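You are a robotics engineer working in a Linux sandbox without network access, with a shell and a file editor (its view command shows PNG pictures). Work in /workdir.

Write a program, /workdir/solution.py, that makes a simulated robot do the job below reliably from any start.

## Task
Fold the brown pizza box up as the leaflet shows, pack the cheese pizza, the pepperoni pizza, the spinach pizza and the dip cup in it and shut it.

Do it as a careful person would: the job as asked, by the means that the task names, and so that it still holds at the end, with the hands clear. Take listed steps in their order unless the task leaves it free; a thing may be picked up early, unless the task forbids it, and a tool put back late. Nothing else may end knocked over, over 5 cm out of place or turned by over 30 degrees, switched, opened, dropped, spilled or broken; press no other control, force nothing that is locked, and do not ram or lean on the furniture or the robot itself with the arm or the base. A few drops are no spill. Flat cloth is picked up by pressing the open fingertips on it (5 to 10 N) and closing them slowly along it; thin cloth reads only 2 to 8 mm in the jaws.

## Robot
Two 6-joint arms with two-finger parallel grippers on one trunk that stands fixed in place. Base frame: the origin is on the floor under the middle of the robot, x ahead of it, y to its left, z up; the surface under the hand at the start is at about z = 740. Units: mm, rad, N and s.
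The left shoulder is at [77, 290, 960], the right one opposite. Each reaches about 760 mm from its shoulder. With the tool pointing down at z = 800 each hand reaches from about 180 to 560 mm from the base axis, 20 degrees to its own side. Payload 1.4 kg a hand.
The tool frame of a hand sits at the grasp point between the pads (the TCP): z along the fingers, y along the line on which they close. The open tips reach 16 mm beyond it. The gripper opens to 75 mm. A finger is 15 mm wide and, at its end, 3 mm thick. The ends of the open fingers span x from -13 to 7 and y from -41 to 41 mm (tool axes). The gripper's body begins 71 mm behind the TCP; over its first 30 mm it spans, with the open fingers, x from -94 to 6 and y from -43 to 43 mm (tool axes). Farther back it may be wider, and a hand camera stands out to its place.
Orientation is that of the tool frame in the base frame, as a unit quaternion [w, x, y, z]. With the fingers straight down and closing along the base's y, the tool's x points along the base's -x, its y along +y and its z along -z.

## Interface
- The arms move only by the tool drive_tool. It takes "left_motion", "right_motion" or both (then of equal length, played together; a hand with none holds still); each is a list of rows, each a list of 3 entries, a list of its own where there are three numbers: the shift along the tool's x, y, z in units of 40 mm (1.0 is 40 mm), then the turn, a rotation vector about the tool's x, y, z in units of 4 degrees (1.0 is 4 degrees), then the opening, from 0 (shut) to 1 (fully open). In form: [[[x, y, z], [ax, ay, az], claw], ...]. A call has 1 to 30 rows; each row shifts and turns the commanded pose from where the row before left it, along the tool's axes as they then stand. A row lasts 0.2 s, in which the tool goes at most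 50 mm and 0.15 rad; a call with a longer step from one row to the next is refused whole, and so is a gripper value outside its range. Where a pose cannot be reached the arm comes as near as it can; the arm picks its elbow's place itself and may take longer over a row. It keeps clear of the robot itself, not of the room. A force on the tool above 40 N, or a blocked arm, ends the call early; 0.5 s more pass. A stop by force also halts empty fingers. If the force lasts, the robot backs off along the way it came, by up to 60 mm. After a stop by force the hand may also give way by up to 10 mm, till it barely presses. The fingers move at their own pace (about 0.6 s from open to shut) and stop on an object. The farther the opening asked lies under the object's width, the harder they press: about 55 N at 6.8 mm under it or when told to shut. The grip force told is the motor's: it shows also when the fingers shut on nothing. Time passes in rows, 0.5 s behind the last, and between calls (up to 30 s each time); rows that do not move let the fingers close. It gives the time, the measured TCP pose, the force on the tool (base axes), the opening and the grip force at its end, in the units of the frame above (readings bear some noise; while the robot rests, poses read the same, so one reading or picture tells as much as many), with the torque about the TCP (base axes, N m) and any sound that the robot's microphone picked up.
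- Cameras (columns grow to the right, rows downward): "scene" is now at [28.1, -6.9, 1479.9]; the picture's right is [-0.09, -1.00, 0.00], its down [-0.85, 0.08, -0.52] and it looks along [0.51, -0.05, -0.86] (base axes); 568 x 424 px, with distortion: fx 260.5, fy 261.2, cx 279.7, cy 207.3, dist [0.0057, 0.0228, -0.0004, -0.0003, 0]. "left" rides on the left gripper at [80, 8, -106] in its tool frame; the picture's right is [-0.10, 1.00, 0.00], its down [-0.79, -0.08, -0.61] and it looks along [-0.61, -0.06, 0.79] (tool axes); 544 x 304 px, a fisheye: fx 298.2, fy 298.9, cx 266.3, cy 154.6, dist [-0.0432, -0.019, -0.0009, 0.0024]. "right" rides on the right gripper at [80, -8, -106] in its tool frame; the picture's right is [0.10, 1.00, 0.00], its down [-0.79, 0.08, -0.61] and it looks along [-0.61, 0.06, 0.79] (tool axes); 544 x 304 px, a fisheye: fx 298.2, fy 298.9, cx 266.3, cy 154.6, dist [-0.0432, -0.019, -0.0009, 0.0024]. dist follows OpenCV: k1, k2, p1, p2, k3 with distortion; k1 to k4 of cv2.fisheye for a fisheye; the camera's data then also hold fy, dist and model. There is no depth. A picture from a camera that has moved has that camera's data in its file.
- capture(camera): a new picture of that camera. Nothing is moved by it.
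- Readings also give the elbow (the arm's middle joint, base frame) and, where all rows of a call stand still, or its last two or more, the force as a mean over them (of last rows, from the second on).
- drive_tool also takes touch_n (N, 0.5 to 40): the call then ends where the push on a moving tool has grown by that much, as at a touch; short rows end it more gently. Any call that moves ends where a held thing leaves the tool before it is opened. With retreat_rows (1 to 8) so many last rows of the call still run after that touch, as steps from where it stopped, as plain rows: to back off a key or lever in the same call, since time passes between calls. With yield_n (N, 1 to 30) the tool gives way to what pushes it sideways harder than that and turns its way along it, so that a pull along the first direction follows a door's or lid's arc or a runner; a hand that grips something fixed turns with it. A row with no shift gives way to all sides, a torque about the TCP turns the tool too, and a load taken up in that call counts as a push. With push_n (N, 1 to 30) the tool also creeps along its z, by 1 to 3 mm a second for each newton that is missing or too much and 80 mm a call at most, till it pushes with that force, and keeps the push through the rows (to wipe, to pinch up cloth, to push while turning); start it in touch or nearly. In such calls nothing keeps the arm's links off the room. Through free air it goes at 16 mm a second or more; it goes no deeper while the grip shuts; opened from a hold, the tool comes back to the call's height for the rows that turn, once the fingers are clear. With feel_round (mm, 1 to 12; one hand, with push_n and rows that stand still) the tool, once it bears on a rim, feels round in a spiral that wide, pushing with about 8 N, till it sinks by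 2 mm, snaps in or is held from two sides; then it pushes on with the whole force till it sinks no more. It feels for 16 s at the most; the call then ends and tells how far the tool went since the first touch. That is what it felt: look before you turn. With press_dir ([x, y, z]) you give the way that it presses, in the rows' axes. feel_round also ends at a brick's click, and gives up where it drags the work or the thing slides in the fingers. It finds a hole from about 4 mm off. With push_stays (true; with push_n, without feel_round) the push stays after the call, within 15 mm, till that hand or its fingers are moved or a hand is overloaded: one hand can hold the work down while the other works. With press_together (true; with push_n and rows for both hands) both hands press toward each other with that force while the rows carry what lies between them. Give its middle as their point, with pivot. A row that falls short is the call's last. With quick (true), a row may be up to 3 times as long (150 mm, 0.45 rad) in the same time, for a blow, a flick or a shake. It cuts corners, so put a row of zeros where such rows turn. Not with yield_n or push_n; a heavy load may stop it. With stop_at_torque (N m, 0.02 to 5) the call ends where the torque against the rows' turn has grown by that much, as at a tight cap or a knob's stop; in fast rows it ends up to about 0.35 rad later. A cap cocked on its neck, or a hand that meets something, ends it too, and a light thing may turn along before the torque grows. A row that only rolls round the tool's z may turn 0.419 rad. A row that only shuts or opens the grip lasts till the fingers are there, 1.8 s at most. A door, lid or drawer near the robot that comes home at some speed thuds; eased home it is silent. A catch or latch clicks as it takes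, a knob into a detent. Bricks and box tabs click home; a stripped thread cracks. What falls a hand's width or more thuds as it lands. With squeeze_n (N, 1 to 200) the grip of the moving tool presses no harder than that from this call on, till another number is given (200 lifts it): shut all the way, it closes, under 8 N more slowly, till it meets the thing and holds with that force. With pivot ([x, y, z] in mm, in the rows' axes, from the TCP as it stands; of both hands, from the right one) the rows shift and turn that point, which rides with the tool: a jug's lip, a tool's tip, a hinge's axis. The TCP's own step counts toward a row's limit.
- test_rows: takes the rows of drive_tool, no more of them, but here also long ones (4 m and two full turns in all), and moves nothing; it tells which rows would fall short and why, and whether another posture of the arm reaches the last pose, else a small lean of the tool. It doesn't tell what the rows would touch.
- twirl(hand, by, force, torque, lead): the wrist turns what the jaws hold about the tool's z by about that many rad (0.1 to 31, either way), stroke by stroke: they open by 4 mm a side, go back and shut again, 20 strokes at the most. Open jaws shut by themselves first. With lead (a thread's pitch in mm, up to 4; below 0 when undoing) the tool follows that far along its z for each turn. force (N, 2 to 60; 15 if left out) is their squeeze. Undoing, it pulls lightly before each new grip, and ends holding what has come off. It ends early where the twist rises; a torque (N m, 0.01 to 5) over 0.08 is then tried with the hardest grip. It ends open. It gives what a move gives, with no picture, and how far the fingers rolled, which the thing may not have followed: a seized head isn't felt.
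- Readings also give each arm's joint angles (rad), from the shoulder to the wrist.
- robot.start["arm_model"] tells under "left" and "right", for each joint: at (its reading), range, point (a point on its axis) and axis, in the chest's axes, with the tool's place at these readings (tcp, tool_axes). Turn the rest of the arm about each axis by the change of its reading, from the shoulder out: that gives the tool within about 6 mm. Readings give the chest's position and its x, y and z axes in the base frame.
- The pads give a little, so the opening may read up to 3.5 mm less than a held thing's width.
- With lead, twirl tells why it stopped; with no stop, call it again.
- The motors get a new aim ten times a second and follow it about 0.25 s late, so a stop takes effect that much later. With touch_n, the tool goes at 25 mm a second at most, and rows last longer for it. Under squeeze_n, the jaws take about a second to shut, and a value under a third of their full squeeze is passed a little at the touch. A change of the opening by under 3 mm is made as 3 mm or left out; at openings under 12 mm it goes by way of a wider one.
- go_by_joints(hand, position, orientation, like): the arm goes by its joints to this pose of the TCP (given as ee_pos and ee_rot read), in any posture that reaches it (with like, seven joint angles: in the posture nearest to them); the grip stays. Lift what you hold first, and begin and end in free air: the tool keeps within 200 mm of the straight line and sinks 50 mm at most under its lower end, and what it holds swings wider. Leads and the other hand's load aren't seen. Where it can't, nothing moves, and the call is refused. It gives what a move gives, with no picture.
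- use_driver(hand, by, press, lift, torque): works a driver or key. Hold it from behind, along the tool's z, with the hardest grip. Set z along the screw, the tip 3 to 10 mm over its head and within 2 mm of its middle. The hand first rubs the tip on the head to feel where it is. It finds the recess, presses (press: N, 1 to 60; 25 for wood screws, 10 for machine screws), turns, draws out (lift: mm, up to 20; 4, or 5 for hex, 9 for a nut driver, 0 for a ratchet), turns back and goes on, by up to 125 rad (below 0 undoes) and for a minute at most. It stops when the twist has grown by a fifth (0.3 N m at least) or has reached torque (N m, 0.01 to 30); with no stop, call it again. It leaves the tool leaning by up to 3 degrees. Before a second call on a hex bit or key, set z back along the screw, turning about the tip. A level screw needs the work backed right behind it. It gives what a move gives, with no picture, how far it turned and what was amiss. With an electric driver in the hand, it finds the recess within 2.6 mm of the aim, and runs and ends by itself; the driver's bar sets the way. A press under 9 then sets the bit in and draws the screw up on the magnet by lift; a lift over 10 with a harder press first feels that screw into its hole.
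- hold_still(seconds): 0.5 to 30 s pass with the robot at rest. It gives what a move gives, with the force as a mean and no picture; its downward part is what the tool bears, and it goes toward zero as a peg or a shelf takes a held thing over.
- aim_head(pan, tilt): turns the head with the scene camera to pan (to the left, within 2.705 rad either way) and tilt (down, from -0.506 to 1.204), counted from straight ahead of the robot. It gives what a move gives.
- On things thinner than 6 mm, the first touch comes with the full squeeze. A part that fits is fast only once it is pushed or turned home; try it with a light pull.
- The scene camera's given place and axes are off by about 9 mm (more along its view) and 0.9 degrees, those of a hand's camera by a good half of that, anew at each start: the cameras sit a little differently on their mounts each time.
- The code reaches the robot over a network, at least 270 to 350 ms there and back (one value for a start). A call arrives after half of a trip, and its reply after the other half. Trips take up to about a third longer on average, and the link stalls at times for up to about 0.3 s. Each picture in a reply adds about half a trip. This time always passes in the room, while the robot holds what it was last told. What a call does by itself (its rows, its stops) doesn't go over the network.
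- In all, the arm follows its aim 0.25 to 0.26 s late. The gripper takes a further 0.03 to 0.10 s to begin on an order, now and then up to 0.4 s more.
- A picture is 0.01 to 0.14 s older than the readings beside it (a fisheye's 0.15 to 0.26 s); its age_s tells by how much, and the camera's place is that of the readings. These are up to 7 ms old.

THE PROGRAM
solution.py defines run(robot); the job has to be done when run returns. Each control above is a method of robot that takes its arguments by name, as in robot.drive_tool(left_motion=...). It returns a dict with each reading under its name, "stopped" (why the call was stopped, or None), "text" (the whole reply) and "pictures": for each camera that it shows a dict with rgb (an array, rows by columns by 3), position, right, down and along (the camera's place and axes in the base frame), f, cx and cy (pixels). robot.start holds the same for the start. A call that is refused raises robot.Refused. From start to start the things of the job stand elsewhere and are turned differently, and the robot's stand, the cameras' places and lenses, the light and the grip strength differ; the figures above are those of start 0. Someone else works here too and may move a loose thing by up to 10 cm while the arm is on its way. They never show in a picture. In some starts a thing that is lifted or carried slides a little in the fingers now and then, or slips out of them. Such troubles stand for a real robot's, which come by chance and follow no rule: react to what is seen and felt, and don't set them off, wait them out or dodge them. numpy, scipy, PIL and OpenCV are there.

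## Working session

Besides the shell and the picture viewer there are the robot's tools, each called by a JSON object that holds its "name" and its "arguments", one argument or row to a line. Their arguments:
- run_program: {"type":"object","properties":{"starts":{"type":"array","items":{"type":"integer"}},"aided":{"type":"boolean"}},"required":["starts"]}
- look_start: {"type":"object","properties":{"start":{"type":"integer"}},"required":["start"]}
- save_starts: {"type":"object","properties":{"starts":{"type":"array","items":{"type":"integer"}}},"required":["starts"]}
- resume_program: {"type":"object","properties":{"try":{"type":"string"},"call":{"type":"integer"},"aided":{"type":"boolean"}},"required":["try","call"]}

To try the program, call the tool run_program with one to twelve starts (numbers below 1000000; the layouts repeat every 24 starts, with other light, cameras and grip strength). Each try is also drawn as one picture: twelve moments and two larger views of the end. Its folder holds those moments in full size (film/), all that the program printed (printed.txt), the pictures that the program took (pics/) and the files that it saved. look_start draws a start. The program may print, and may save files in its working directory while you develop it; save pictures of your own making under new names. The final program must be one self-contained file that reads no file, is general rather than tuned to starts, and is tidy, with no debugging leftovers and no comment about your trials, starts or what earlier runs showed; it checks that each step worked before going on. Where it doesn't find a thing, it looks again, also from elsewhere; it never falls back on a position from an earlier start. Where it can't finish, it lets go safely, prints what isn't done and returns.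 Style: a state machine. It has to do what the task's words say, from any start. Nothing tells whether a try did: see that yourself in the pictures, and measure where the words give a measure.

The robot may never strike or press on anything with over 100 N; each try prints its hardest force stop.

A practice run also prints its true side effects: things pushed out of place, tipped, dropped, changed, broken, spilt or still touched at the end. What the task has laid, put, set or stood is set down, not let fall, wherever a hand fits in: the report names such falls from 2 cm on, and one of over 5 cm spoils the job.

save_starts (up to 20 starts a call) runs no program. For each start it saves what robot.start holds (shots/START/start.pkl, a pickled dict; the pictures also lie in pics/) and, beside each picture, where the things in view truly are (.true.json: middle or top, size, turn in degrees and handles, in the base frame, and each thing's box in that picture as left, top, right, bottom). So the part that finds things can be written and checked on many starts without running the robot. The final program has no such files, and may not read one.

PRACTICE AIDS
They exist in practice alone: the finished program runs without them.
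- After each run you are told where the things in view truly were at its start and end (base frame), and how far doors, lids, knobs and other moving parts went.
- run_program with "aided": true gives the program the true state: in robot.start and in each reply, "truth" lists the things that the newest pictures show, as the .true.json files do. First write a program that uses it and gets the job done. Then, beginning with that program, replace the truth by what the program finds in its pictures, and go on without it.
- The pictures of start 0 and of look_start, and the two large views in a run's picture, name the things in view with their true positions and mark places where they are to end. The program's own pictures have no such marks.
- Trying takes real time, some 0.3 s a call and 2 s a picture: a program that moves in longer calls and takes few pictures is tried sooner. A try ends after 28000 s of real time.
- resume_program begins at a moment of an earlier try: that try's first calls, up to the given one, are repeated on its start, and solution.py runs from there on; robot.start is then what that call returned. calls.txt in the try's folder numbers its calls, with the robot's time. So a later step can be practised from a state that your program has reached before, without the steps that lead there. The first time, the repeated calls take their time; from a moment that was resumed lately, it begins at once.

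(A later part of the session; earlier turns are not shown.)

```bash
cd /workdir; cat src/g_job.py dev/ins.py
```

```text
# ---------------------------------------------------------------- the job

FRONT = ('front wall', 'wall top', 'inner wall')
LID = ('back wall', 'lid')
ENDS_OF_BOX = ('far ', 'near ')
LOCKED = 245            # the least sum of the front's creases with the tabs in their slots
SET = .65               # the share of a bend, beyond its first 11 degrees, that stays


@dataclass(frozen=True)
class Fold:
    """A step of the leaflet."""
    plan: str               # the method that plans it
    creases: tuple
    least: float            # what they add up to when it is done
    rest: float = 0.        # where a single crease should come to rest
    most: float = 0.        # how far it may be bent for that


FOLDS = (*(Fold('plan_side', (end + 'side',), 84, 91, 160) for end in ENDS_OF_BOX),
         *(Fold('plan_ear', (end + 'front ear',), 78, 93, 165) for end in ENDS_OF_BOX),
         Fold('plan_front', FRONT, 80), Fold('plan_tuck', FRONT, LOCKED),
         *(Fold('plan_ear', (end + 'back ear',), 66, 88, 165) for end in ENDS_OF_BOX),
         *(Fold('plan_wing', (end + 'wing',), 88, 95, 172) for end in ENDS_OF_BOX),
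         Fold('plan_flap', ('flap',), 46, 54, 125))
LID_UP = Fold('plan_lid', LID, 35)


class Job:
    """The state machine: each state is a method that gives the name of the next. Every step that touches the box is followed
    by 'inspect', which measures what it did, and by 'choose', which repeats it or goes on."""
    MOST_TRIES, MOST_TROUBLES = 3, 14

    def __init__(self, robot):
        self.rig = Packer(robot)
        self.tries, self.troubles, self.calibrated = Counter(), 0, False
        self.fold, self.farther, self.places = None, Counter(), []
        self.place, self.thing, self.packed, self.undone = None, None, {}, 'the box is not folded'

    def step(self, state):
        try:
            return getattr(self, state)()
        except (Trouble, self.rig.robot.Refused) as trouble:
            print(f'{state}: {trouble}')
            self.troubles += 1
            self.rig.withdraw()
            return 'give_up' if self.troubles > self.MOST_TROUBLES else 'inspect' if self.calibrated else 'survey'

    def give_up(self):
        self.rig.withdraw()
        print('Not finished:', self.undone)

    # Looking

    def overview(self, guesses, span):
        """Clears the view and finds the box, in one of these states, with the scene camera; if need be from other sides."""
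        rig = self.rig
        for hand in rig.hands:
            rig.park(hand)
        for pan in (None, .3, -.3):
            if pan is not None:
                rig.note(rig.robot.aim_head(pan=pan, tilt=1.))
            view = rig.view()
            found = rig.whereabouts(view, guesses, span)
            if found:
                rig.box = found
                rig.unsettle(span / 13, 3)
            placed = [guess.moved(*rig.box.centre[:2], rig.box.yaw) for guess in guesses if guess.lid_side == rig.box.lid_side]
            free = list(rig.outcomes[-1])
            rig.box = fold_to_fit([view], placed, free, (20, 10, 5)) if free else placed[0]
            seen = rig.fit(view, skip=free)
            if pan is not None:
                rig.note(rig.robot.aim_head(pan=0., tilt=1.))
            if seen:
                return view, placed
        raise Trouble('the box is not found')

    def survey(self):
        rig = self.rig
        rig.box = None
        rig.forget()
        rig.note(rig.robot.aim_head(pan=0., tilt=1.))
        for hand in rig.hands:
            rig.park(hand, afresh=True)
        view, _ = self.overview([Box(450, -84 * side, 0, side) for side in (1, -1)], 400)
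        plan = Plan(view)
        rig.table_edge, rig.leaflet = plan.table_edge(), plan.leaflet(rig.box)
        return 'calibrate'

    def calibrate(self):
        rig = self.rig
        before = rig.view()
        for hand in rig.hands:
            rig.calibrate(hand)
            rig.park(hand)
        after = rig.view()
        before.p, before.R = after.p, after.R
        for view in (before, after):
            view.register(rig.box, np.diag(np.repeat([20., 1], 3) ** 2))
        say('moved px', norm(before.project(rig.box.rim[0]) - after.project(rig.box.rim[0])).max())
        if norm(before.project(rig.box.rim[0]) - after.project(rig.box.rim[0])).max() > 1.5:
            raise Trouble('the blank has been moved')
        self.calibrated = True
        return 'inspect'

    def inspect(self):
        """Finds the box and the things, and measures the creases that the last step has worked on."""
        rig = self.rig
        view, guesses = self.overview([rig.box.folded(outcome) for outcome in rig.outcomes], 130)
        self.note_table(view)
        free = list(rig.outcomes[-1])
        if free:
            close = rig.look_from(*rig.vantage(self.fold.creases))
            rig.fit(close, skip=free)
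            guesses = [guess.moved(*rig.box.centre[:2], rig.box.yaw) for guess in (rig.box, *guesses)]
            rig.box = fold_to_fit([close, view], guesses, free)
            measured(self, free, view, close, guesses)
            short = self.fold.rest - rig.box.folds(self.fold.creases)
            if 0 < short < .6 * self.fold.rest:
                self.farther[self.fold] += min(short / SET, 15)
            if rig.box.folds(FRONT) > LOCKED:
                rig.box = rig.box.folded({end + name: 90 for end in ENDS_OF_BOX for name in ('side', 'front ear')})
        rig.outcomes = [{}]
        return 'choose'

    def note_table(self, view):
        """Notes where the things and their boards are, and the best place for the box."""
        rig, plan = self.rig, Plan(view)
        rig.table_edge, rig.leaflet = plan.table_edge(), plan.leaflet(rig.box)
        rig.feet = rig.things_in(view)
        if self.thing in rig.feet:
            self.note_packed(rig.feet[self.thing])
        rig.feet = {**{thing: foot for thing, foot in rig.feet.items() if not rig.box.holds(foot)},
                    **{thing: rig.box.at(*spot) for thing, spot in self.packed.items()}}
        rig.boards = plan.boards(rig.box, rig.table_edge, [foot for foot in rig.feet.values() if not rig.box.holds(foot)])
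        self.note_places(plan)

    def note_places(self, plan):
        """Ranks the places to which the box can be slid: square to the robot, within easy reach, clear of the other things.
        The sides are best taken up well on the table or well over its edge."""
        rig, box, room = self.rig, self.rig.box, plan.room(self.rig.box, self.rig.table_edge)
        creased = box.angles['flap'] > 40
        least = max(rig.table_edge + 102, 395) if creased else 395
        goals = np.array([(*box.centre[:2], box.yaw)] + [(least + x, y, 0) for x in range(-40, 31, 5) for y in range(-204, 205, 6)])
        outline = np.unique(((box.rim[0] - box.centre) @ box.axes * [.1, .1 * box.lid_side, 0]).round(), axis=0) * 10

        def placed(points, poses):
            return points @ rot(Z, poses[:, 2]).transpose(0, 2, 1) + poses[:, None] * [1, 1, 0]

        gaps = [sample(room, plan.cells(placed(outline, goals[0] + (goals - goals[0]) * share))[..., ::-1]).min(1) for share in (.33, .67, 1)]
        x, y, yaw = goals.T
        costs = abs(x - least) + abs(y + 84 * box.lid_side) / 2 + 5 * abs(yaw) + 4 * np.maximum(45 - gaps[-1], 0) + 20 * np.maximum(10 - np.min(gaps, 0), 0)
        if creased:
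            costs += 3 * np.maximum(least - x, 0) * (least > 395)
        else:
            far_side = placed(np.array([(91, y * box.lid_side, 0) for y in range(-150, 330, 30)]), goals)
            costs += 4 * np.maximum(130 - rig.before_leaflet(far_side).min(1), 0)
            costs += 6 * np.maximum(23 - abs(x - rig.table_edge - 133), 0) * (box.angles['near side'] < 40)
        order = 1 + costs[1:].argsort()
        self.places = [box.moved(*goals[i]) for i in order if costs[i] < costs[order[0]] + 250]
        self.place = self.places[0] if costs[0] > costs[order[0]] + (35 if box.angles['far side'] < 40 else 55) else None
        say('place', self.places[0].centre, round(costs[order[0]]), round(costs[0]), rig.table_edge, rig.leaflet.min(), {t.name[:4]: f.round().tolist() for t, f in rig.feet.items()})

    def note_packed(self, foot):
        """Counts the thing in hand as packed if that place, where it has been seen, is in the box."""
        if self.rig.box.holds(foot):
            self.packed[self.thing] = (foot - self.rig.box.centre) @ self.rig.box.axes
            self.thing = None

    def choose(self):
        """Picks the first step that is not done yet."""
        rig, box = self.rig, self.rig.box
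        folds = [fold for fold in FOLDS if box.folds(fold.creases) < fold.least]
        loose = [thing for thing in THINGS if thing not in self.packed]
        self.fold = folds[0] if folds else LID_UP
        if folds:
            state, what = 'seat' if box.folds(FRONT) > LOCKED and rig.clicks < 2 and not self.tries['seat', self.fold] else 'make_fold', self.fold
            self.undone = f'the {what.creases[0]} is not folded, nothing is packed and the box is not shut'
        elif loose:
            state, self.thing, what = 'pack', loose[0], loose[0]
            self.undone = f'not packed: {", ".join(thing.name for thing in loose)}; the box is not shut'
        elif box.folds(LID) < 176.5:
            state = 'make_fold' if box.folds(LID) < LID_UP.least else 'shut' if box.folds(LID) < 168 else 'press_lid'
            what, self.undone = LID_UP, 'the box is not shut'
        else:
            return 'finish'
        if self.place and box.folds(LID) < 10 and self.tries['shift', what] < 3 and not self.tries['make_room', what]:
            state = 'shift'
        rig.failures = self.tries[state, what]
        self.tries[state, what] += 1
        return state if self.tries[state, what] <= self.MOST_TRIES else 'give_up'

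    def finish(self):
        for hand in self.rig.hands:
            self.rig.park(hand)
        print('The box is folded, packed and shut.')

    # Folding

    def make_fold(self):
        try:
            plan = getattr(self, self.fold.plan)()
        except NoRoom:
            return 'make_room'
        self.rig.bend(*plan)
        return 'inspect'

    def make_room(self):
        """Finds the best place for the box at which the hands can make the fold."""
        rig, box, tried = self.rig, self.rig.box, [self.rig.box]
        self.tries['make_room', self.fold] += 1
        for place in self.places:
            if len(tried) < 20 and min(norm(place.centre - other.centre) for other in tried) > 17:
                tried.append(place)
                rig.box = box.moved(*place.centre[:2], 0)
                try:
                    getattr(self, self.fold.plan)()
                    self.place = rig.box
                    return 'shift'
                except NoRoom:
                    continue
                finally:
                    rig.box, rig.outcomes = box, [{}]
        return 'give_up'

    def shift(self):
        floor = [(0, 2)] if self.packed else [(x, y) for x in range(-70, 71, 20) for y in (-70, -40, -10)]
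        self.rig.drag(self.place, [floor, [(x, y) for x in range(-70, 71, 20) for y in (230, 260)]])
        return 'inspect'

    def seat(self):
        """Presses the inner wall right down, so that its tabs click home."""
        rig = self.rig
        aims = [(hand, Aim(rig.box.at(0, -91, 52), plumb(way * rig.box.axes[:, 1]), .8)) for hand in rig.hands for way in (1, -1)]
        hand, aim = min(aims, key=lambda pair: rig.strain(pair[0], pair[1:]) + norm(pair[1].point - pair[0].arm.base) / 100)
        rig.press(hand, aim, 32)
        rig.let_up(hand)
        return 'inspect'

    # The plan for a fold is the working hand, its strokes, the other hand's stance and press, and the seconds to hold the bend.

    def overbend(self):
        return min(self.fold.rest / SET + 11 + self.farther[self.fold], self.fold.most)

    def plan_panel(self, edges, spots):
        """Takes a panel up at one of these points of its edge and bends it over, while the other hand presses on one of the spots."""
        rig, (name,), angle = self.rig, self.fold.creases, self.overbend()
        creases = [Crease(rig.box, name, V(*edge, 0)) for edge in edges]
        options = [(abs(lean) / 12, hand, crease.scoop(sign, lean, angle, crease.at(0, crease.width + 10)[0] < rig.table_edge))
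                   for hand in rig.hands for crease in creases for lean in (0, -14, 14) for sign in (1, -1)]
        return *rig.team(options, spots, [rig.box.folded({name: a}) for a in (45, 90, angle)]), 27, 12

    def plan_side(self):
        name, = self.fold.creases
        sign = PANELS[name][2][0]
        self.rig.expect([name.replace('side', part) for part in ('side', 'front ear', 'back ear')], (45, 0, 0), (88, -12, -12))
        return self.plan_panel([(140 * sign, y) for y in range(-60, 61, 30)], [(x * sign, y) for x in range(-35, 26, 15) for y in range(-80, 81, 20)])

    def plan_wing(self):
        sign = PANELS[self.fold.creases[0]][2][0]
        self.rig.expect(self.fold.creases, [45], [96])
        return self.plan_panel([(127.7 * sign, y) for y in range(215, 291, 25)], [(x * sign, y) for x in range(-35, 26, 15) for y in range(170, 311, 20)])

    def plan_flap(self):
        self.rig.expect(self.fold.creases, [28], [60])
        return self.plan_panel([(x, 367) for x in (-30, 0, 30)], [(x, y) for x in range(-40, 41, 20) for y in range(195, 271, 15)])

    def plan_ear(self):
        rig, (name,), angle = self.rig, self.fold.creases, self.overbend()
        toward = PANELS[name][2][1]
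        crease = Crease(rig.box, name, V(138 * np.sign(PANELS[name][3][0, 0]), 127 * toward, 0))
        options = [((tilt / 18) ** 2, hand, crease.roll(sign, rot(np.cross(crease.foot - hand.arm.base, Z), tilt), angle, self.fold.rest, 22 * (toward < 0)))
                   for hand in rig.hands for tilt in (0, 10, 20, 30) for sign in (1, -1)]
        spots = [(x, y) for x in range(-40, 41, 20) for y in ((0, 20, 40, 60, 80) if toward < 0 else (-50, -30, 200, 230, 260, 290))]
        rig.expect([name], [45], [88])
        return *rig.team(options, spots, [rig.box.folded({name: a}) for a in (90, angle)], grip=.8), 16, 12

    def team_for_front(self, strokes, rows):
        rig = self.rig
        options = [(abs(lean) / 12 + abs(x) / 25, hand, strokes(Front(rig.box, x), sign, lean))
                   for hand in rig.hands for x in (0, -15, 15) for lean in (0, -14, 14) for sign in (1, -1)]
        boxes = [rig.box.folded(dict(zip(FRONT, (90, a, a)))) for a in (30, 50)]
        return rig.team(options, [(x, y) for x in range(-40, 41, 20) for y in rows], boxes, grip=.8)

    def plan_front(self):
        self.rig.expect(FRONT, (22, 15, 0), (52, 47, 2))
        return *self.team_for_front(Front.scoop, range(-10, 61, 14)), 18, 10

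    def plan_tuck(self):
        self.rig.clicks = 0
        self.rig.expect(FRONT, (55, 55, 35), (88, 75, 60), (90, 83, 96))
        return *self.team_for_front(Front.tuck, (60, 80, 120, 160)), 20, 1

    def plan_lid(self):
        rig = self.rig
        options = [(abs(lean) / 12, hand, Lid(rig.box).lift(sign, lean)) for hand in rig.hands for lean in (0, -14, 14) for sign in (1, -1)]
        boxes = [rig.box.folded(dict(zip(LID, angles))) for angles in ((45, 30), (90, 28))]
        rig.expect(LID, (14, 8), (42, 11))
        return *rig.team(options, [(x, y) for x in (-8, 0, 8) for y in (-12, -4, 4)], boxes), 15, 5

    # Packing and shutting

    def pack(self):
        rig = self.rig
        in_sight = self.thing in rig.feet and self.tries['pack', self.thing] % 3
        foot = rig.feet[self.thing] if in_sight else rig.seek(self.thing)
        self.note_packed(foot)
        if self.thing:
            rig.transfer(self.thing, foot)
        return 'inspect'

    def expect_lid(self):
        rest = min(self.rig.box.angles['flap'], 70)
        self.rig.expect((*LID, 'flap'), (90, 90, 88), (88, 76, rest), (48, 38, rest))

    def shut(self):
        self.expect_lid()
        self.rig.shut()
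        return 'inspect'

    def press_lid(self):
        """Pushes a lid that stands a little ajar right down."""
        rig = self.rig
        self.expect_lid()
        hand, top = rig.hands[::rig.box.lid_side][1], Lid(rig.box).guide(166, 50.5)
        rig.travel(hand, top.shifted(60 * Z))
        rig.press_down(hand, top)
        rig.let_up(hand)
        return 'inspect'


def run(robot):
    job, state = Job(robot), 'survey'
    while state:
        state = job.step(state)
exec(open('/workdir/dev/off.py').read())
import sys,collections
def mkview(d):
    return View(dict(rgb=d['rgb'],position=d['p'],right=d['R'][:,0],down=d['R'][:,1],along=d['R'][:,2],f=d['f'][0],fy=d['f'][1],cx=d['c'][0],cy=d['c'][1],dist=d['dist'],model='fisheye' if d['fisheye'] else ''))
def load(f):
    d=pickle.load(open(f,'rb')); d['name']=f.split('runs/')[1].replace('_start',':').replace('/insp0',':').replace('.pkl',''); return d
def files(pat='0[7-9][0-9]'): return sorted(glob.glob(f'/workdir/runs/{pat}_start*/insp*.pkl'))
def by(n): r,s,k=n.split(':'); return load(f'/workdir/runs/{r}_start{s}/insp{int(k):04d}.pkl')
def kind(d): return d['creases'][0].replace('near ','').replace('far ','')
def tbox(d): return Box(*d['box']).folded({n:a for n,a in d['true'].items() if n in d['free']})
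if __name__=='__main__':
    R=collections.defaultdict(list)
    for f in files():
        d=load(f); T=d['true']; c=d['creases']
        if all(n in T for n in c): R[kind(d)].append((d['name'],[round(d['got'][n]) for n in c],[round(T[n]) for n in c],[round(v['share'],2) for v in d['views']]))
    for k,r in R.items():
        e=np.array([sum(x[1])-sum(x[2]) for x in r]); print(k,len(r),'sd',np.percentile(abs(e),[50,80]),[x for x,y in zip(r,e) if abs(y)>7])
```

```bash
cd /workdir; cat src/f_hands.py
```

```text
# ---------------------------------------------------------------- what the hands do

def leanings(tilts, ways=8, rolls=8):
    """Tool axes that lean from plumb by each of these tilts, all ways round and in all rolls, and the tilt of each."""
    circle = lambda n: rot(Z, np.arange(n) * 360 / n)[:, :, 0]
    pairs = [(rot(axis, tilt) @ plumb(way), tilt) for tilt in tilts for axis in circle(ways if tilt else 1) for way in circle(rolls)]
    return tuple(np.array(part) for part in zip(*pairs))


class Crease:
    """The crease of a panel, across from a point of its free edge."""
    SPRING = .026    # N mm for each degree that it is bent from its rest and each mm of its length

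    def __init__(self, box, name, spot):
        _, at, out, _ = PANELS[name]
        flat = box.folded({name: 0})
        self.name, self.width = name, (spot - at) @ out
        self.foot = flat.place(name, spot - out * self.width)
        self.out, self.up = flat.ways(name)
        self.length = np.ptp(PANELS[name][3] @ np.cross(out, Z)[:2])
        self.rest = box.angles[name]

    def along(self, angle):
        return self.out * np.cos(np.radians(angle)) + self.up * np.sin(np.radians(angle))

    def normal(self, angle):
        return self.along(angle + 90)

    def at(self, angle, radius, behind=0.):
        return self.foot + self.along(angle) * radius - self.normal(angle) * behind

    def moment(self, angle):
        """What it takes to bend it so far: it springs, and beyond a limit it also takes a set."""
        return self.SPRING * self.length * np.clip(angle - self.rest, 0, .4 * angle + 7)

    def scoop(self, sign, lean, end, hangs):
        """Strokes by which the outer finger of the open hand takes a panel up and bends it over. A panel that lies on the table is
        first pried up by a hard push on its edge, so that the finger can get under it."""
        def aim(angle, under, push, shift=0 * Z, bears=1):
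            grip = np.interp(angle, (55, 100), (1, .45))
            tip = V(4, 37.5 * grip * sign, 16)
            point = self.at(angle, self.width) - np.interp(angle, (35, 90), (under, 12)) * Z
            point = point if angle < 90 else self.at(angle, self.width - np.interp(angle, (90, 120), (12, 16)), 1.5)
            level = np.interp(angle, (35, 60, 120, 145, 170), (push, *bend * V(1, 1, .55, .1)))
            level *= np.clip((angle - self.rest + 10) / 50, 0, 1) if self.rest > 30 else 1
            force = Z * np.interp(angle, (0, 10, 45, 100, 130, 170), (3, 8, 7, 0, -.9 * bend, -1.6 * bend)) - self.out * level
            force = force * bears if point[2] > TABLE + .5 or hangs else V(*force[:2] * bears, -7)
            return Aim(point + shift, rot(self.out, lean) @ plumb(self.out, sign * Y, tip), grip, tip, force, springy=angle > 65)

        strokes, start, bend = [], self.rest * (self.rest > 15), 1.8 * self.length / self.width
        if not start and not hangs:
            pry = [aim(angle, 1.5, 26) for angle in range(5, 36, 5)] + [aim(30, 1.5, 12), aim(25, 1.5, 4), aim(22, 1.5, 0, 10 * self.out, 0)]
            strokes = [[aim(0, 1.5, 0, 8 * self.out, 0)], [aim(0, 1.5, 6), aim(0, 1.5, 22)], pry]
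            start = 9
        under = 8 if hangs else min(1.5 + self.width * np.sin(np.radians(start)), 12)
        marks = [start] + [mark for mark in (40, 76, 96, 114, 132, 150) if start + 15 < mark < end - 8] + [end]
        arcs = [[aim(angle, under, 10) for angle in np.linspace(a, b, int((b - a) / 6) + 2)[1:]] for a, b in zip(marks, marks[1:])]
        arcs[0][:1] = aim(start, under, 12).steps_to(arcs[0][0], 8)
        if end > 130:
            arcs.append([arcs[-1][-1].but(force=2.6 * bend * self.normal(end + 8), springy=False)])
        back = np.linspace(end, .6 * end - 18, 6)
        return [*strokes, [aim(start, under, 0, (8 + start / 10) * self.out, 0)], [aim(start, under, 12)], *arcs,
                [aim(angle, 12, 0, bears=max(1 - k / 3, 0)) for k, angle in enumerate(back)] + [aim(back[-1], 12, 0, 5 * self.out + 25 * Z, 0)]]

    def roll(self, sign, lean, end, rest, righting):
        """Strokes by which a hand takes an upright ear loosely between its fingers, from above, and rolls it round its crease.
        That pushes a loose side out, so the hand at last pinches the ear and draws the side in by so many degrees."""
        down = np.cross(self.out, self.up) * -np.sign(np.cross(self.out, self.up)[2])

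        def aim(angle, grip=.2, pushes=1):
            R = lean @ frame(down, sign * self.along(angle))
            play = max(6 - 10 * abs(R[:, 2] @ self.normal(angle)) / (R[:, 2] @ down), 0)
            return Aim(self.at(angle, 38, -play * pushes) + 9.5 * down, R, grip, V(2, 0, 6), squeeze=10)

        way = [aim(angle) for angle in np.linspace(self.rest, end, 20)[1:]]
        way[-1] = way[-1].but(force=self.normal(end) * self.moment(end) / 38)
        held = aim(rest, 0, 0)
        drawn = held.shifted(np.radians(righting) * (30 * self.along(90) + 46 * down))
        righted = [held] * 6 + held.steps_to(drawn.but(force=3 * down), 6) + [drawn.but(force=3 * down)] * 10
        return [[aim(self.rest, .5, 0)], [aim(self.rest, .2, 0)], way,
                [aim(angle, .2, 0) for angle in np.linspace(end, rest, 8)] + (righted if righting else [])
                + [drawn.but(grip=.35)] * 2 + [held.shifted(-35 * down, grip=.35)]]


class Front(Crease):
    """The front wall, the wall top and the inner wall, which roll up together. The curl is the sum of the upper two creases."""
    SPRING, INNER = .04, 44.2

    def __init__(self, box, x):
        super().__init__(box, 'front wall', V(x, -144.5, 0))
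        self.curl = box.angles['wall top'] + box.angles['inner wall']

    def touch(self, wall, curl, radius, behind=0.):
        """A point of the inner wall, and the force there that holds all three creases so."""
        top = 3.5 * self.along(wall + np.clip(curl - 10, curl / 2, 96))
        knee = self.at(wall, self.width) + top
        point = knee + top + radius * self.along(wall + curl) - behind * self.normal(wall + curl)
        levers = np.cross(np.cross(self.out, self.up), [point - self.foot, point - knee])
        moments = self.moment(wall), np.interp(curl - self.curl, (0, 24, 100), (0, 170, 250))
        return point, levers.T @ np.linalg.solve(levers @ levers.T + 30 * np.eye(2), moments)

    def scoop(self, sign, lean):
        """Strokes by which the outer finger of the open hand pries the edge up, gets under it and bends all three creases."""
        def aim(wall, curl, under, push, shift=0 * Z, bears=1):
            grip = np.interp(wall + curl, (70, 130), (1, .45))
            tip = V(4, 37.5 * grip * sign, 16)
            point, force = self.touch(wall, curl, self.INNER) if wall + curl < 90 else self.touch(wall, curl, self.INNER - 12, 1.5)
            force = force - np.interp(wall, (20, 50), (push, 0)) * unit(point - self.foot) + np.interp(wall, (30, 55), (5, 0)) * Z
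            point = point - np.interp(wall + curl, (40, 89, 90), (under, max(under, 12 * (under > 2)), 0)) * Z
            force = force * bears if point[2] > TABLE + .5 else V(*force[:2] * bears, -7)
            return Aim(point + shift, rot(self.out, lean) @ plumb(self.out, sign * Y, tip), grip, tip, force)

        strokes, wall, curl = [], self.rest, self.curl
        if wall + curl / 2 < 14:
            beside, grasp = aim(0, 0, 1.5, 0, 8 * self.out, 0), [aim(0, 0, 1.5, 11)]
            pry = lambda *pairs: [aim(0, 0, 1.5, 7)] + [aim(a, .9 * a, 1.5, push) for a, push in pairs]
            strokes = [[beside], grasp, pry((2, 5), (4, 5), (7, 5), (4, 4), (2, 2)) + [aim(1, 1, 1.5, 0, 3 * self.out, 0), beside], grasp,
                       pry(*((a, 5) for a in (2, 4, 7, 10, 14, 18, 22, 26, 30)), (22, 3), (15, 1)) + [aim(12, 8, 1.5, 0, 6 * self.out, 0)]]
            wall, curl = 8, 2
        way = [(a, np.interp(a, (wall, 45, 90), (curl, max(curl, 36), 66))) for a in np.arange(90, wall + 2, -5)[::-1]] + [(90, c) for c in range(72, 103, 6)]
        arc = [aim(a, c, 12, 2) for a, c in way]
        back = [aim(a, c, 12, 0, bears=max(1 - k / 4, 0)) for k, (a, c) in enumerate(np.linspace(way[-1], (45, 42), 7))]
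        return [*strokes, [aim(wall, curl, 12, 0, 9 * self.out, 0)], [aim(wall, curl, 12, 3)], arc[:5], arc[5:-6], arc[-6:], back + [back[-1].shifted(8 * self.out + 25 * Z)]]

    def tuck(self, sign, lean):
        """Strokes by which one finger curls the inner wall over and down, while the other comes to bear on the front wall's top.
        The jaws shut aslant, which lifts the inner wall, so that its tabs slide over the floor and do not jam."""
        corner = self.at(90, self.width + .5, 1.5)

        def aim(wall, curl, behind=1.5):
            point, force = self.touch(wall, curl, 33, behind)
            R = rot(np.cross(Z, self.out), -np.interp(curl, (80, 130), (0, 17))) @ rot(self.out, lean) @ plumb(np.cross(self.out, Z) * sign)
            grip = (54 if curl <= 90 else (point - corner) @ R[:, 1] * sign + np.interp(curl, (115, 145), (14, 0))) / 75
            tip = V(4, (37.5 * grip + np.interp(wall + curl, (150, 180), (3, 0))) * sign, 16)
            force = force if curl < 100 else -np.interp(curl, (120, 145), (1, 4)) * self.out - np.interp(curl, (125, 145), (8, 13)) * Z
            return Aim(point, R, grip, tip, force)

        way = [(a, np.interp(a, (self.rest, 90), (self.curl, max(self.curl, 78)))) for a in np.linspace(self.rest, 90, 9)]
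        last = aim(90, 155).by_tip(TIPS).but(force=-4 * self.out - 6 * Z, squeeze=45)
        shut = last.shifted(7 * sign * -last.R[:, 1], grip=0., force=-5 * self.out - 12 * Z)
        seated = shut.shifted(4 * self.out + Z, R=rot(np.cross(self.out, Z), 10) @ shut.R, force=-3 * self.out - 18 * Z)
        away = seated.but(grip=.5, force=0 * Z)
        return [[aim(*way[0], 14).but(force=0 * Z)], [aim(*pair) for pair in way], [aim(90, c) for c in range(int(way[-1][1]) + 6, 121, 6)],
                [aim(90, c) for c in range(125, 156, 5)], [last, last.towards(shut, .5)] + [shut] * 8, [seated] * 4,
                [seated.but(squeeze=13)] * 6, [seated.but(squeeze=8)] * 6, [away] * 3 + [away.shifted(-38 * away.R[:, 2])]]


class Lid(Crease):
    """The back wall and the lid, which rise together, and the flap at their end. The slope is the sum of the first two creases."""
    LENGTH, FLAP = 183.3, 39.3

    def __init__(self, box):
        super().__init__(box, 'back wall', V(0, 144.4, 0))
        self.slope, self.flap = self.rest + box.angles['lid'], box.angles['flap']
        self.hinge = np.cross(self.out, Z)

    def touch(self, wall, slope, radius, behind=0.):
        return self.at(wall, self.width) + radius * self.along(slope) - behind * self.normal(slope)

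    def push(self, sign, lean, wall, slope, radius, tilt, grip=0., off=0.):
        """The aim of a hand whose leading finger pushes on the lid's outside."""
        R = rot(self.out, lean) @ rot(self.hinge, -tilt) @ plumb(self.out, sign * Y)
        force = self.normal(slope) * np.interp(slope, (self.slope, 115, 180), (0, 170, 230)) / radius
        return Aim(self.touch(wall, slope, radius, 2 + off), R, grip, V(2, -sign * (37.5 * grip + 2), 16), force)

    def lift(self, sign, lean):
        """Strokes by which a hand lifts the lid by its flap, so that it stays off the table, then gets under it
        and brings the back wall upright."""
        def pinch(slope, grip=0., off=0.):
            along = self.along(slope + self.flap)
            R = rot(self.normal(slope + self.flap), lean) @ frame(-along, sign * self.hinge)
            return Aim(self.touch(.4 * slope, slope, self.LENGTH) + (self.FLAP - 17 + off) * along, R, grip, squeeze=14)

        def aim(slope):
            radius, tilt = np.interp(slope, (55, 100), (163, 55)), np.interp(slope, (30, 70), (38, 62))
            under = (self.LENGTH - radius) * np.tan(np.radians(max(102 - tilt - slope, 0)))
            return self.push(self.roll_of(pinch(0)), 0, np.interp(slope, (0, 70, 115), (0, 42, 90)), slope, radius, tilt, off=min(under, 25))

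        start, first = max(self.slope, 0), aim(11).but(force=0 * Z)
        strokes = [[pinch(start, .6, 30), pinch(start, .6)], [pinch(start)] * 4, [pinch(slope) for slope in np.linspace(start, 58, 12)[1:]],
                   [pinch(slope) for slope in (46, 34, 22)] + [pinch(20, .5)] * 2 + [pinch(20, .5, 35)]]
        back = [aim(slope).but(force=0 * Z) for slope in (105, 90, 75)]
        return [*strokes * (self.slope < 14), [first.shifted(60 * self.out + 130 * Z), first.shifted(60 * self.out), first],
                *([aim(slope) for slope in np.linspace(a, b, 7)[1:]] for a, b in ((11, 40), (40, 80), (80, 118))),
                back + [back[-1].shifted(110 * self.out + 50 * Z)]]

    def roll_of(self, aim):
        return np.sign(aim.R[:, 1] @ self.out)

    def lower(self, sign, lean, slope):
        """The aim of an open hand whose one finger pushes the lid over, near its crease, so that the back wall is upright
        before the wings get to the ears. The other finger comes to stand behind the back wall."""
        tilt = np.interp(slope, (75, 120, 140, 156, 172), (62, 50, 42, 34, 21))
        return self.push(sign, lean, np.interp(slope, (self.slope, 115), (self.rest, 90)), slope, 55, tilt, .88)

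    def slope_at(self, point):
        """The lid's slope under a fingertip that pushes on it."""
        lever = point - self.at(90, self.width)
        return np.degrees(np.arctan2(lever @ Z, lever @ self.out) % (2 * np.pi) + 1 / norm(lever))

    def guide(self, before, height, push=0., tilt=-1.):
        """The aim of open fingers whose sides make a steep ramp for the flap's edge, so far before the lid's crease and so high."""
        point = self.foot - before * self.out + (height - CARD / 2) * Z
        return Aim(point, frame(rot(self.hinge, tilt) @ -Z, self.out), .9, V(6, 0, 15), push * self.out)


class Hands(Rig):
    """Looks, presses and folds."""
    AXES, TILTS = leanings((0, 15, 30, 42, 54))

    def stances(self, hand, points, costs, obstacles, avoid=None, limit=50., grip=0.):
        """The cost and the aim of the best way for the fingertips to stand on one of the points, clear of the obstacles
        and of the other arm's balls to avoid. Open fingers both stand."""
        level = abs(self.AXES[:, 2, 1]) * grip < .01
        R, tilts = self.AXES[level], self.TILTS[level]
        q = hand.joints(points[:, None], R, TIPS).reshape(-1, 6)
        cost = (costs[:, None] + (tilts / 30) ** 2).ravel() + np.maximum(22 - slack(q), 0) / 8
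        order = np.argsort(cost)[:(slack(q) > 6).sum()]
        best = limit, None
        for part in np.array_split(order, len(order) // 200 + 1):
            if not len(part) or cost[part[0]] > best[0]:
                break
            gaps = self.clearance(hand, q[part], grip, obstacles) + 2
            if avoid is not None:
                gaps = np.minimum(gaps, gap(hand.balls(q[part], grip, GUARD), avoid) - 14)
            total = cost[part] + np.where(gaps > 2, np.maximum(20 - gaps, 0) / 8, np.inf)
            point, axes = divmod(part[total.argmin()], len(R))
            best = min(best, (total.min(), Aim(points[point], R[axes], grip)), key=lambda pair: pair[0])
        return best

    def land(self, hand, aim, depth=15.):
        """Comes down on the surface that lies about at the aim. Tells whether it is there."""
        self.move(hand, aim.shifted(5 * Z), speed=10)
        free = hand.force[2]
        for down in np.arange(1, depth, 1.7):
            self.move(hand, aim.shifted(-down * Z), speed=3)
            if hand.force[2] > np.clip(free + 3, 4.5, 6):
                self.felt(hand, aim.point[2] - .5)
                return True
        return False

    def press(self, hand, aim, force):
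        """Presses the shut fingertips on the card."""
        self.travel(hand, aim.shifted(16 * Z))
        if not self.land(hand, aim):
            raise Trouble('nothing is felt under the fingertips')
        self.move(hand, hand.aim.but(point=V(*hand.aim.point[:2], hand.now().point[2]), force=-Z * force), still=2)
        self.bear_down(hand, force)

    def bear_down(self, hand, force):
        """Goes a little deeper till the hand presses down with about that force."""
        for _ in range(3):
            short = force - (hand.force[2] - hand.load()[2]) / 2
            if short > 2.5:
                self.move(hand, hand.aim.shifted(-Z * min(short / 2, 4)), speed=1.5, still=2)

    def expect_box(self):
        """Makes sure that nobody has moved the box since it was last looked at."""
        if self.whereabouts(self.view(), [self.box], 130, 300):
            raise Trouble('the box is not where it was')

    def whereabouts(self, view, guesses, span, margin=60):
        """The box's rough place if a view shows it, by that margin, away from where it is thought to be, else None."""
        plan = Plan(view)
        score, box = plan.search([guess.moved(*guess.centre[:2], guess.yaw + turn) for guess in guesses for turn in range(-48, 49, 3)], span)
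        if self.box: say('whereabouts', (box.centre - self.box.centre)[:2], box.yaw - self.box.yaw, score - plan.search(guesses, 4)[0])
        return box if not self.box or score > plan.search(guesses, 4)[0] + margin else None

    def let_up(self, *hands):
        """Ends a press without dragging the card."""
        self.follow({hand: [hand.aim.shifted(4 * Z, force=0 * Z), hand.aim.shifted(30 * Z, force=0 * Z)] for hand in hands}, speed=9)

    def bearing(self, stance, aims):
        """The aims of a working hand and of the other, which presses the card down and bears against it.
        The level part of each force is turned toward that other hand, so that the box does not swing round."""
        pairs = []
        for aim in aims:
            level, toward = aim.force * [1, 1, 0], unit((stance.point - aim.point) * [1, 1, 0])
            if not stance.grip and level @ toward > .8 * norm(level) > 0:
                level = toward * (level @ level) / (level @ toward)
            pairs.append((aim.but(force=level + aim.force[2] * Z), stance.but(force=stance.force[2] * Z - .6 * level)))
        return zip(*pairs)

    def work(self, hand, aims, **options):
        holder = self.other(hand)
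        self.follow(dict(zip((hand, holder), self.bearing(holder.aim, aims))), **options)

    def viewpoints(self, hand, targets, distances):
        """Aims from which the hand's camera sees one of the targets just ahead of the open fingers, and their joints."""
        R = self.AXES[self.TILTS < 45][:, None, None]
        offset = hand.mount[0] - TIPS + V(-.44, 0, .9) * V(*distances)[:, None]
        points = np.array(targets)[:, None] - apply(R, offset)
        R = np.broadcast_to(R, (*points.shape, 3)).reshape(-1, 3, 3)
        points = points.reshape(-1, 3)
        q, other = hand.joints(points, R, TIPS), self.other(hand)
        good = np.flatnonzero((slack(q) > 8) & (points[:, 2] > TABLE + 75))
        good = good[(self.clearance(hand, q[good], 1, self.obstacles()) > 25)
                    & (gap(hand.balls(q[good], 1, GUARD), other.balls(other.sent, other.aim.grip, GUARD)) > 25)]
        return [Aim(points[i], R[i], 1.) for i in good], q[good]

    def look_from(self, hand, aim):
        self.travel(hand, aim)
        self.move(hand, aim, still=2)
        return self.view(hand)

    def vantage(self, names, old=False):
        """The hand and the aim from which the edges best show how these creases stand. An edge shows well by its flutes
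        or against the table."""
        box, options = self.box, []
        moving = box.carried(names[:1])
        motions = np.array([box.folded({name: box.angles[name] + 1}).rim[0] - box.rim[0] for name in names])
        for hand in self.hands:
            for aim in self.viewpoints(hand, [box.rim[0][box.CUT & moving].mean(0)], (250,) if old else (200, 250))[0]:
                view = hand.lens_at(aim)
                index, point, across, backed = view.outline(box, box.CUT)
                ground = view.on_level(point, TABLE)
                clear = ~backed & (ground[:, 0] > self.table_edge + 10) & (self.before_leaflet(ground) > 0)
                weight = np.where(clear | ((box.rim[2][index] * unit(view.p - point)).sum(1) > .4), 1, .3)
                if old: weight = np.where(backed, .7, 1)
                shifts = ((view.project(point + motions[:, index]) - view.project(point)) * across).sum(-1) * weight * moving[index]
                told = np.linalg.slogdet(shifts @ shifts.T + np.eye(len(names)))[1] / len(names) + (not old) * np.log((clear & ~moving[index]).sum() + 10)
                options.append((told - abs(hand.command(aim) - hand.q).max() / 5, hand, aim))
        for _, hand, aim in sorted(options, key=lambda option: -option[0])[:20]:
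            if self.route(hand, aim)[2] > 5:
                return hand, aim
        raise Trouble('no hand can get a view of the box')

    def calibrate(self, hand, looks=6):
        """Looks at the flat blank from the postures that show much of it and tell most about the arm's errors."""
        first, views = 12 * self.hands.index(hand), []
        aims, q = self.viewpoints(hand, [self.box.at(x, y) for x in (-50, 50) for y in (-110, 0, 120, 250)], (230, 290))
        shown = np.array([hand.lens_at(aim).shows(self.box.rim[0][self.box.CUT][::6], 20).mean() for aim in aims])
        seen = np.array([hand.dependence(joints) for joints in q]) / np.repeat([1.2, .3], 3)[:, None]
        known, told = np.linalg.inv(self.doubt[first:first + 12, first:first + 12]), seen.transpose(0, 2, 1) @ seen
        for _ in range(looks):
            choice = (np.linalg.slogdet(known + told)[1] - .25 * abs(q - hand.q).max(1) - 6 * np.maximum(.55 - shown, 0)).argmax()
            known, shown[choice] = known + told[choice], 0
            views.append(self.look_from(hand, aims[choice]))
        shifts = [shift for view in views if (shift := hand.camera_shift(view)) is not None]
        hand.shift = np.median(shifts, 0) if shifts else hand.shift
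        for view in views:
            hand.place_camera(view)
            looks -= self.fit(view, least=.75)
        if looks > 2:
            raise Trouble(f'the {hand.name} camera does not find the blank')

    def drag(self, goal, spots):
        """Slides the box to the goal with both hands pressed on it, each on one of its flat spots. They creep on the card,
        so they go farther than it does."""
        box, stance, avoid = self.box, {}, None
        way = [box.moved(*(box.centre + (goal.centre - box.centre) * share * 1.3)[:2], box.yaw + (goal.yaw - box.yaw) * share * 1.5)
               for share in np.linspace(0, 1, 7)]
        for hand, flat in zip(self.hands[::-box.lid_side], spots):
            ends = np.array([[end.at(x, y, CARD) for x, y in flat] for end in (box, way[-1])])
            reach = norm((ends - hand.arm.base)[..., :2])
            nearest = ends[..., 0].min(0)
            costs = np.maximum(reach - 430, 0).sum(0) / 40 + np.maximum(375 - nearest, 0) / 6 + 99 * (nearest < self.table_edge + 20)
            _, aim = self.stances(hand, ends[0], costs, self.obstacles(), avoid)
            if aim is None:
                raise Trouble('no place to press on the box')
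            spot = (aim.point - box.centre) @ box.axes
            stance[hand] = spot, aim
            avoid = hand.sweep([aim.but(point=step.at(*spot)) for step in way])
        for hand, (_, aim) in stance.items():
            self.press(hand, aim, 10)
        plans = {}
        for hand, (spot, _) in stance.items():
            points = [hand.aim.point + step.at(*spot) - box.at(*spot) for step in way]
            pulls = 4.3 * unit(np.gradient(points, axis=0))
            plans[hand] = [hand.aim.but(point=point, force=pull - 10 * Z) for point, pull in zip(points, pulls)]
        self.box = goal
        self.unsettle(10, 2.5)
        self.follow(plans, speed=8, still=2)
        for _ in range(2):
            lags = {hand: (aims[-1].point - hand.now().point) * [1, 1, 0] for hand, aims in plans.items()}
            self.follow({hand: [hand.aim.shifted(lag + 4 * unit(lag))] for hand, lag in lags.items()}, speed=6, still=2)
        self.follow({hand: [hand.aim.but(point=hand.now().point, force=-10 * Z)] for hand in plans}, speed=8)
        self.let_up(*self.hands)

    def brace(self, worker, aims, spots, boxes, limit, grip):
        """The cost and the aim of the best press for the other hand while the worker goes through its aims.
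        Shut fingertips have to stand in the line of the push."""
        points = np.array([self.box.at(x, y, CARD) for x, y in spots])
        start = max(aims, key=lambda aim: norm(aim.force[:2]))
        off_line = np.degrees(np.arccos(np.clip(unit((points - start.point)[:, :2]) @ unit(start.force[:2]), -1, 1))) * (not grip)
        costs = (off_line / 16) ** 2 + norm(points - start.point) / 150
        costs[(points[:, 0] < self.table_edge + 15 + 35 * grip) | (off_line > 33)] = np.inf
        hands, (centres, radii) = (worker, self.other(worker)), worker.sweep(aims)
        for margin in (0, 8, 16, 30):
            cost, stance = self.stances(hands[1], points, costs, self.obstacles(*boxes), (centres, radii + margin), limit, grip)
            if not stance or min(gap(*(hand.balls(hand.command(aim), aim.grip, GUARD) for hand, aim in zip(hands, pair)))
                                 for pair in zip(*self.bearing(stance.but(force=-25 * Z), aims))) > 13:
                return cost, stance
        return limit, None

    def strain(self, hand, aims):
        """How awkward these aims are for a hand; endless where it cannot go through them."""
        q = np.array([hand.joints(aim.point, aim.R, aim.tip) for aim in aims])
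        if slack(q).min() < 2 or min(slack(hand.command(aim)) for aim in aims) < -3:
            return np.inf
        grips, loose = np.array([aim.grip for aim in aims]), self.obstacles(None)
        standing = self.box.folded(dict.fromkeys(self.outcomes[-1], 0)).balls
        room = min(self.clearance(hand, q, grips, loose).min(), gap(hand.ends(q, grips), loose).min() - 3,
                   gap(hand.balls(q, grips, HULL[HULL[:, 3] < -45]), standing).min() - 3)
        return np.inf if room < -1 else max(20 - slack(q).min(), 0) / 8 + max(6 - room, 0) / 4

    def variety(self):
        """A little chance in the costs, so that a step that has failed is tried in another way."""
        return self.chance.random() * min(self.failures, 3)

    def team(self, options, spots, boxes, grip=0.):
        """Of the options (cost, hand, parts of its aims), the best together with a press of the other hand on one of the spots."""
        best = 20., None
        options = [(cost + self.strain(hand, sum(parts, [])[::2]) + self.variety(), hand, parts) for cost, hand, parts in options]
        for cost, hand, parts in sorted(options, key=lambda option: option[0])[:16]:
            if cost + 1 < best[0]:
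                aims = sum((part[::-3] for part in parts), [parts[0][0], parts[0][0].shifted(25 * Z)])
                more, stance = self.brace(hand, aims, spots, boxes, best[0] - cost, grip)
                if stance:
                    best = cost + more, (hand, parts, stance)
        if best[1] is None:
            raise NoRoom('the two hands find no room')
        hand, parts, stance = best[1]
        say('team', round(best[0], 1), hand.name, (parts[0][0].point - self.box.centre) @ self.box.axes, parts[0][0].R[:, 2].round(2).tolist(), 'holder', (stance.point - self.box.centre) @ self.box.axes, stance.R[:, 2].round(2).tolist())
        return best[1]

    def bend(self, hand, strokes, stance, press, dwell):
        """One hand presses the card down; the other makes its strokes on a panel, and dwells before the last, which lets it go."""
        holder, first, offset, more = self.other(hand), strokes[0][0].but(force=0 * Z), 0 * Z, 0.
        self.park(hand)
        self.unsettle(3, 1)
        self.press(holder, stance, press)
        self.expect_box()
        self.travel(hand, first.shifted(22 * Z))
        if strokes[0][0].force[2] < 0 and self.land(hand, first):
            offset = (hand.now(first.tip).point[2] - TABLE) * Z
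        for stroke in strokes[:-1]:
            aims = [aim.shifted(offset, force=aim.force + more * aim.springy * unit(aim.force * [1, 1, 0])) for aim in stroke]
            self.work(hand, aims, speed=5, squeeze_n=stroke[-1].squeeze)
            peek(hand, 'stroke')
            ahead = (hand.now(hand.aim.tip).point - hand.aim.point) @ unit(hand.aim.force * [1, 1, 0])
            more += .15 * (np.clip(ahead, -2, 10) - ahead) * hand.aim.springy
            if ahead > 22:
                self.work(hand, [hand.aim.but(force=0 * Z)], speed=10)
                raise Trouble('the finger has slipped off the card')
        peek(hand, 'over', 0)
        self.wait(dwell)
        self.work(hand, strokes[-1], speed=10, squeeze_n=strokes[-1][-1].squeeze)
        self.assume()
        self.park(hand)
        self.let_up(holder)
```

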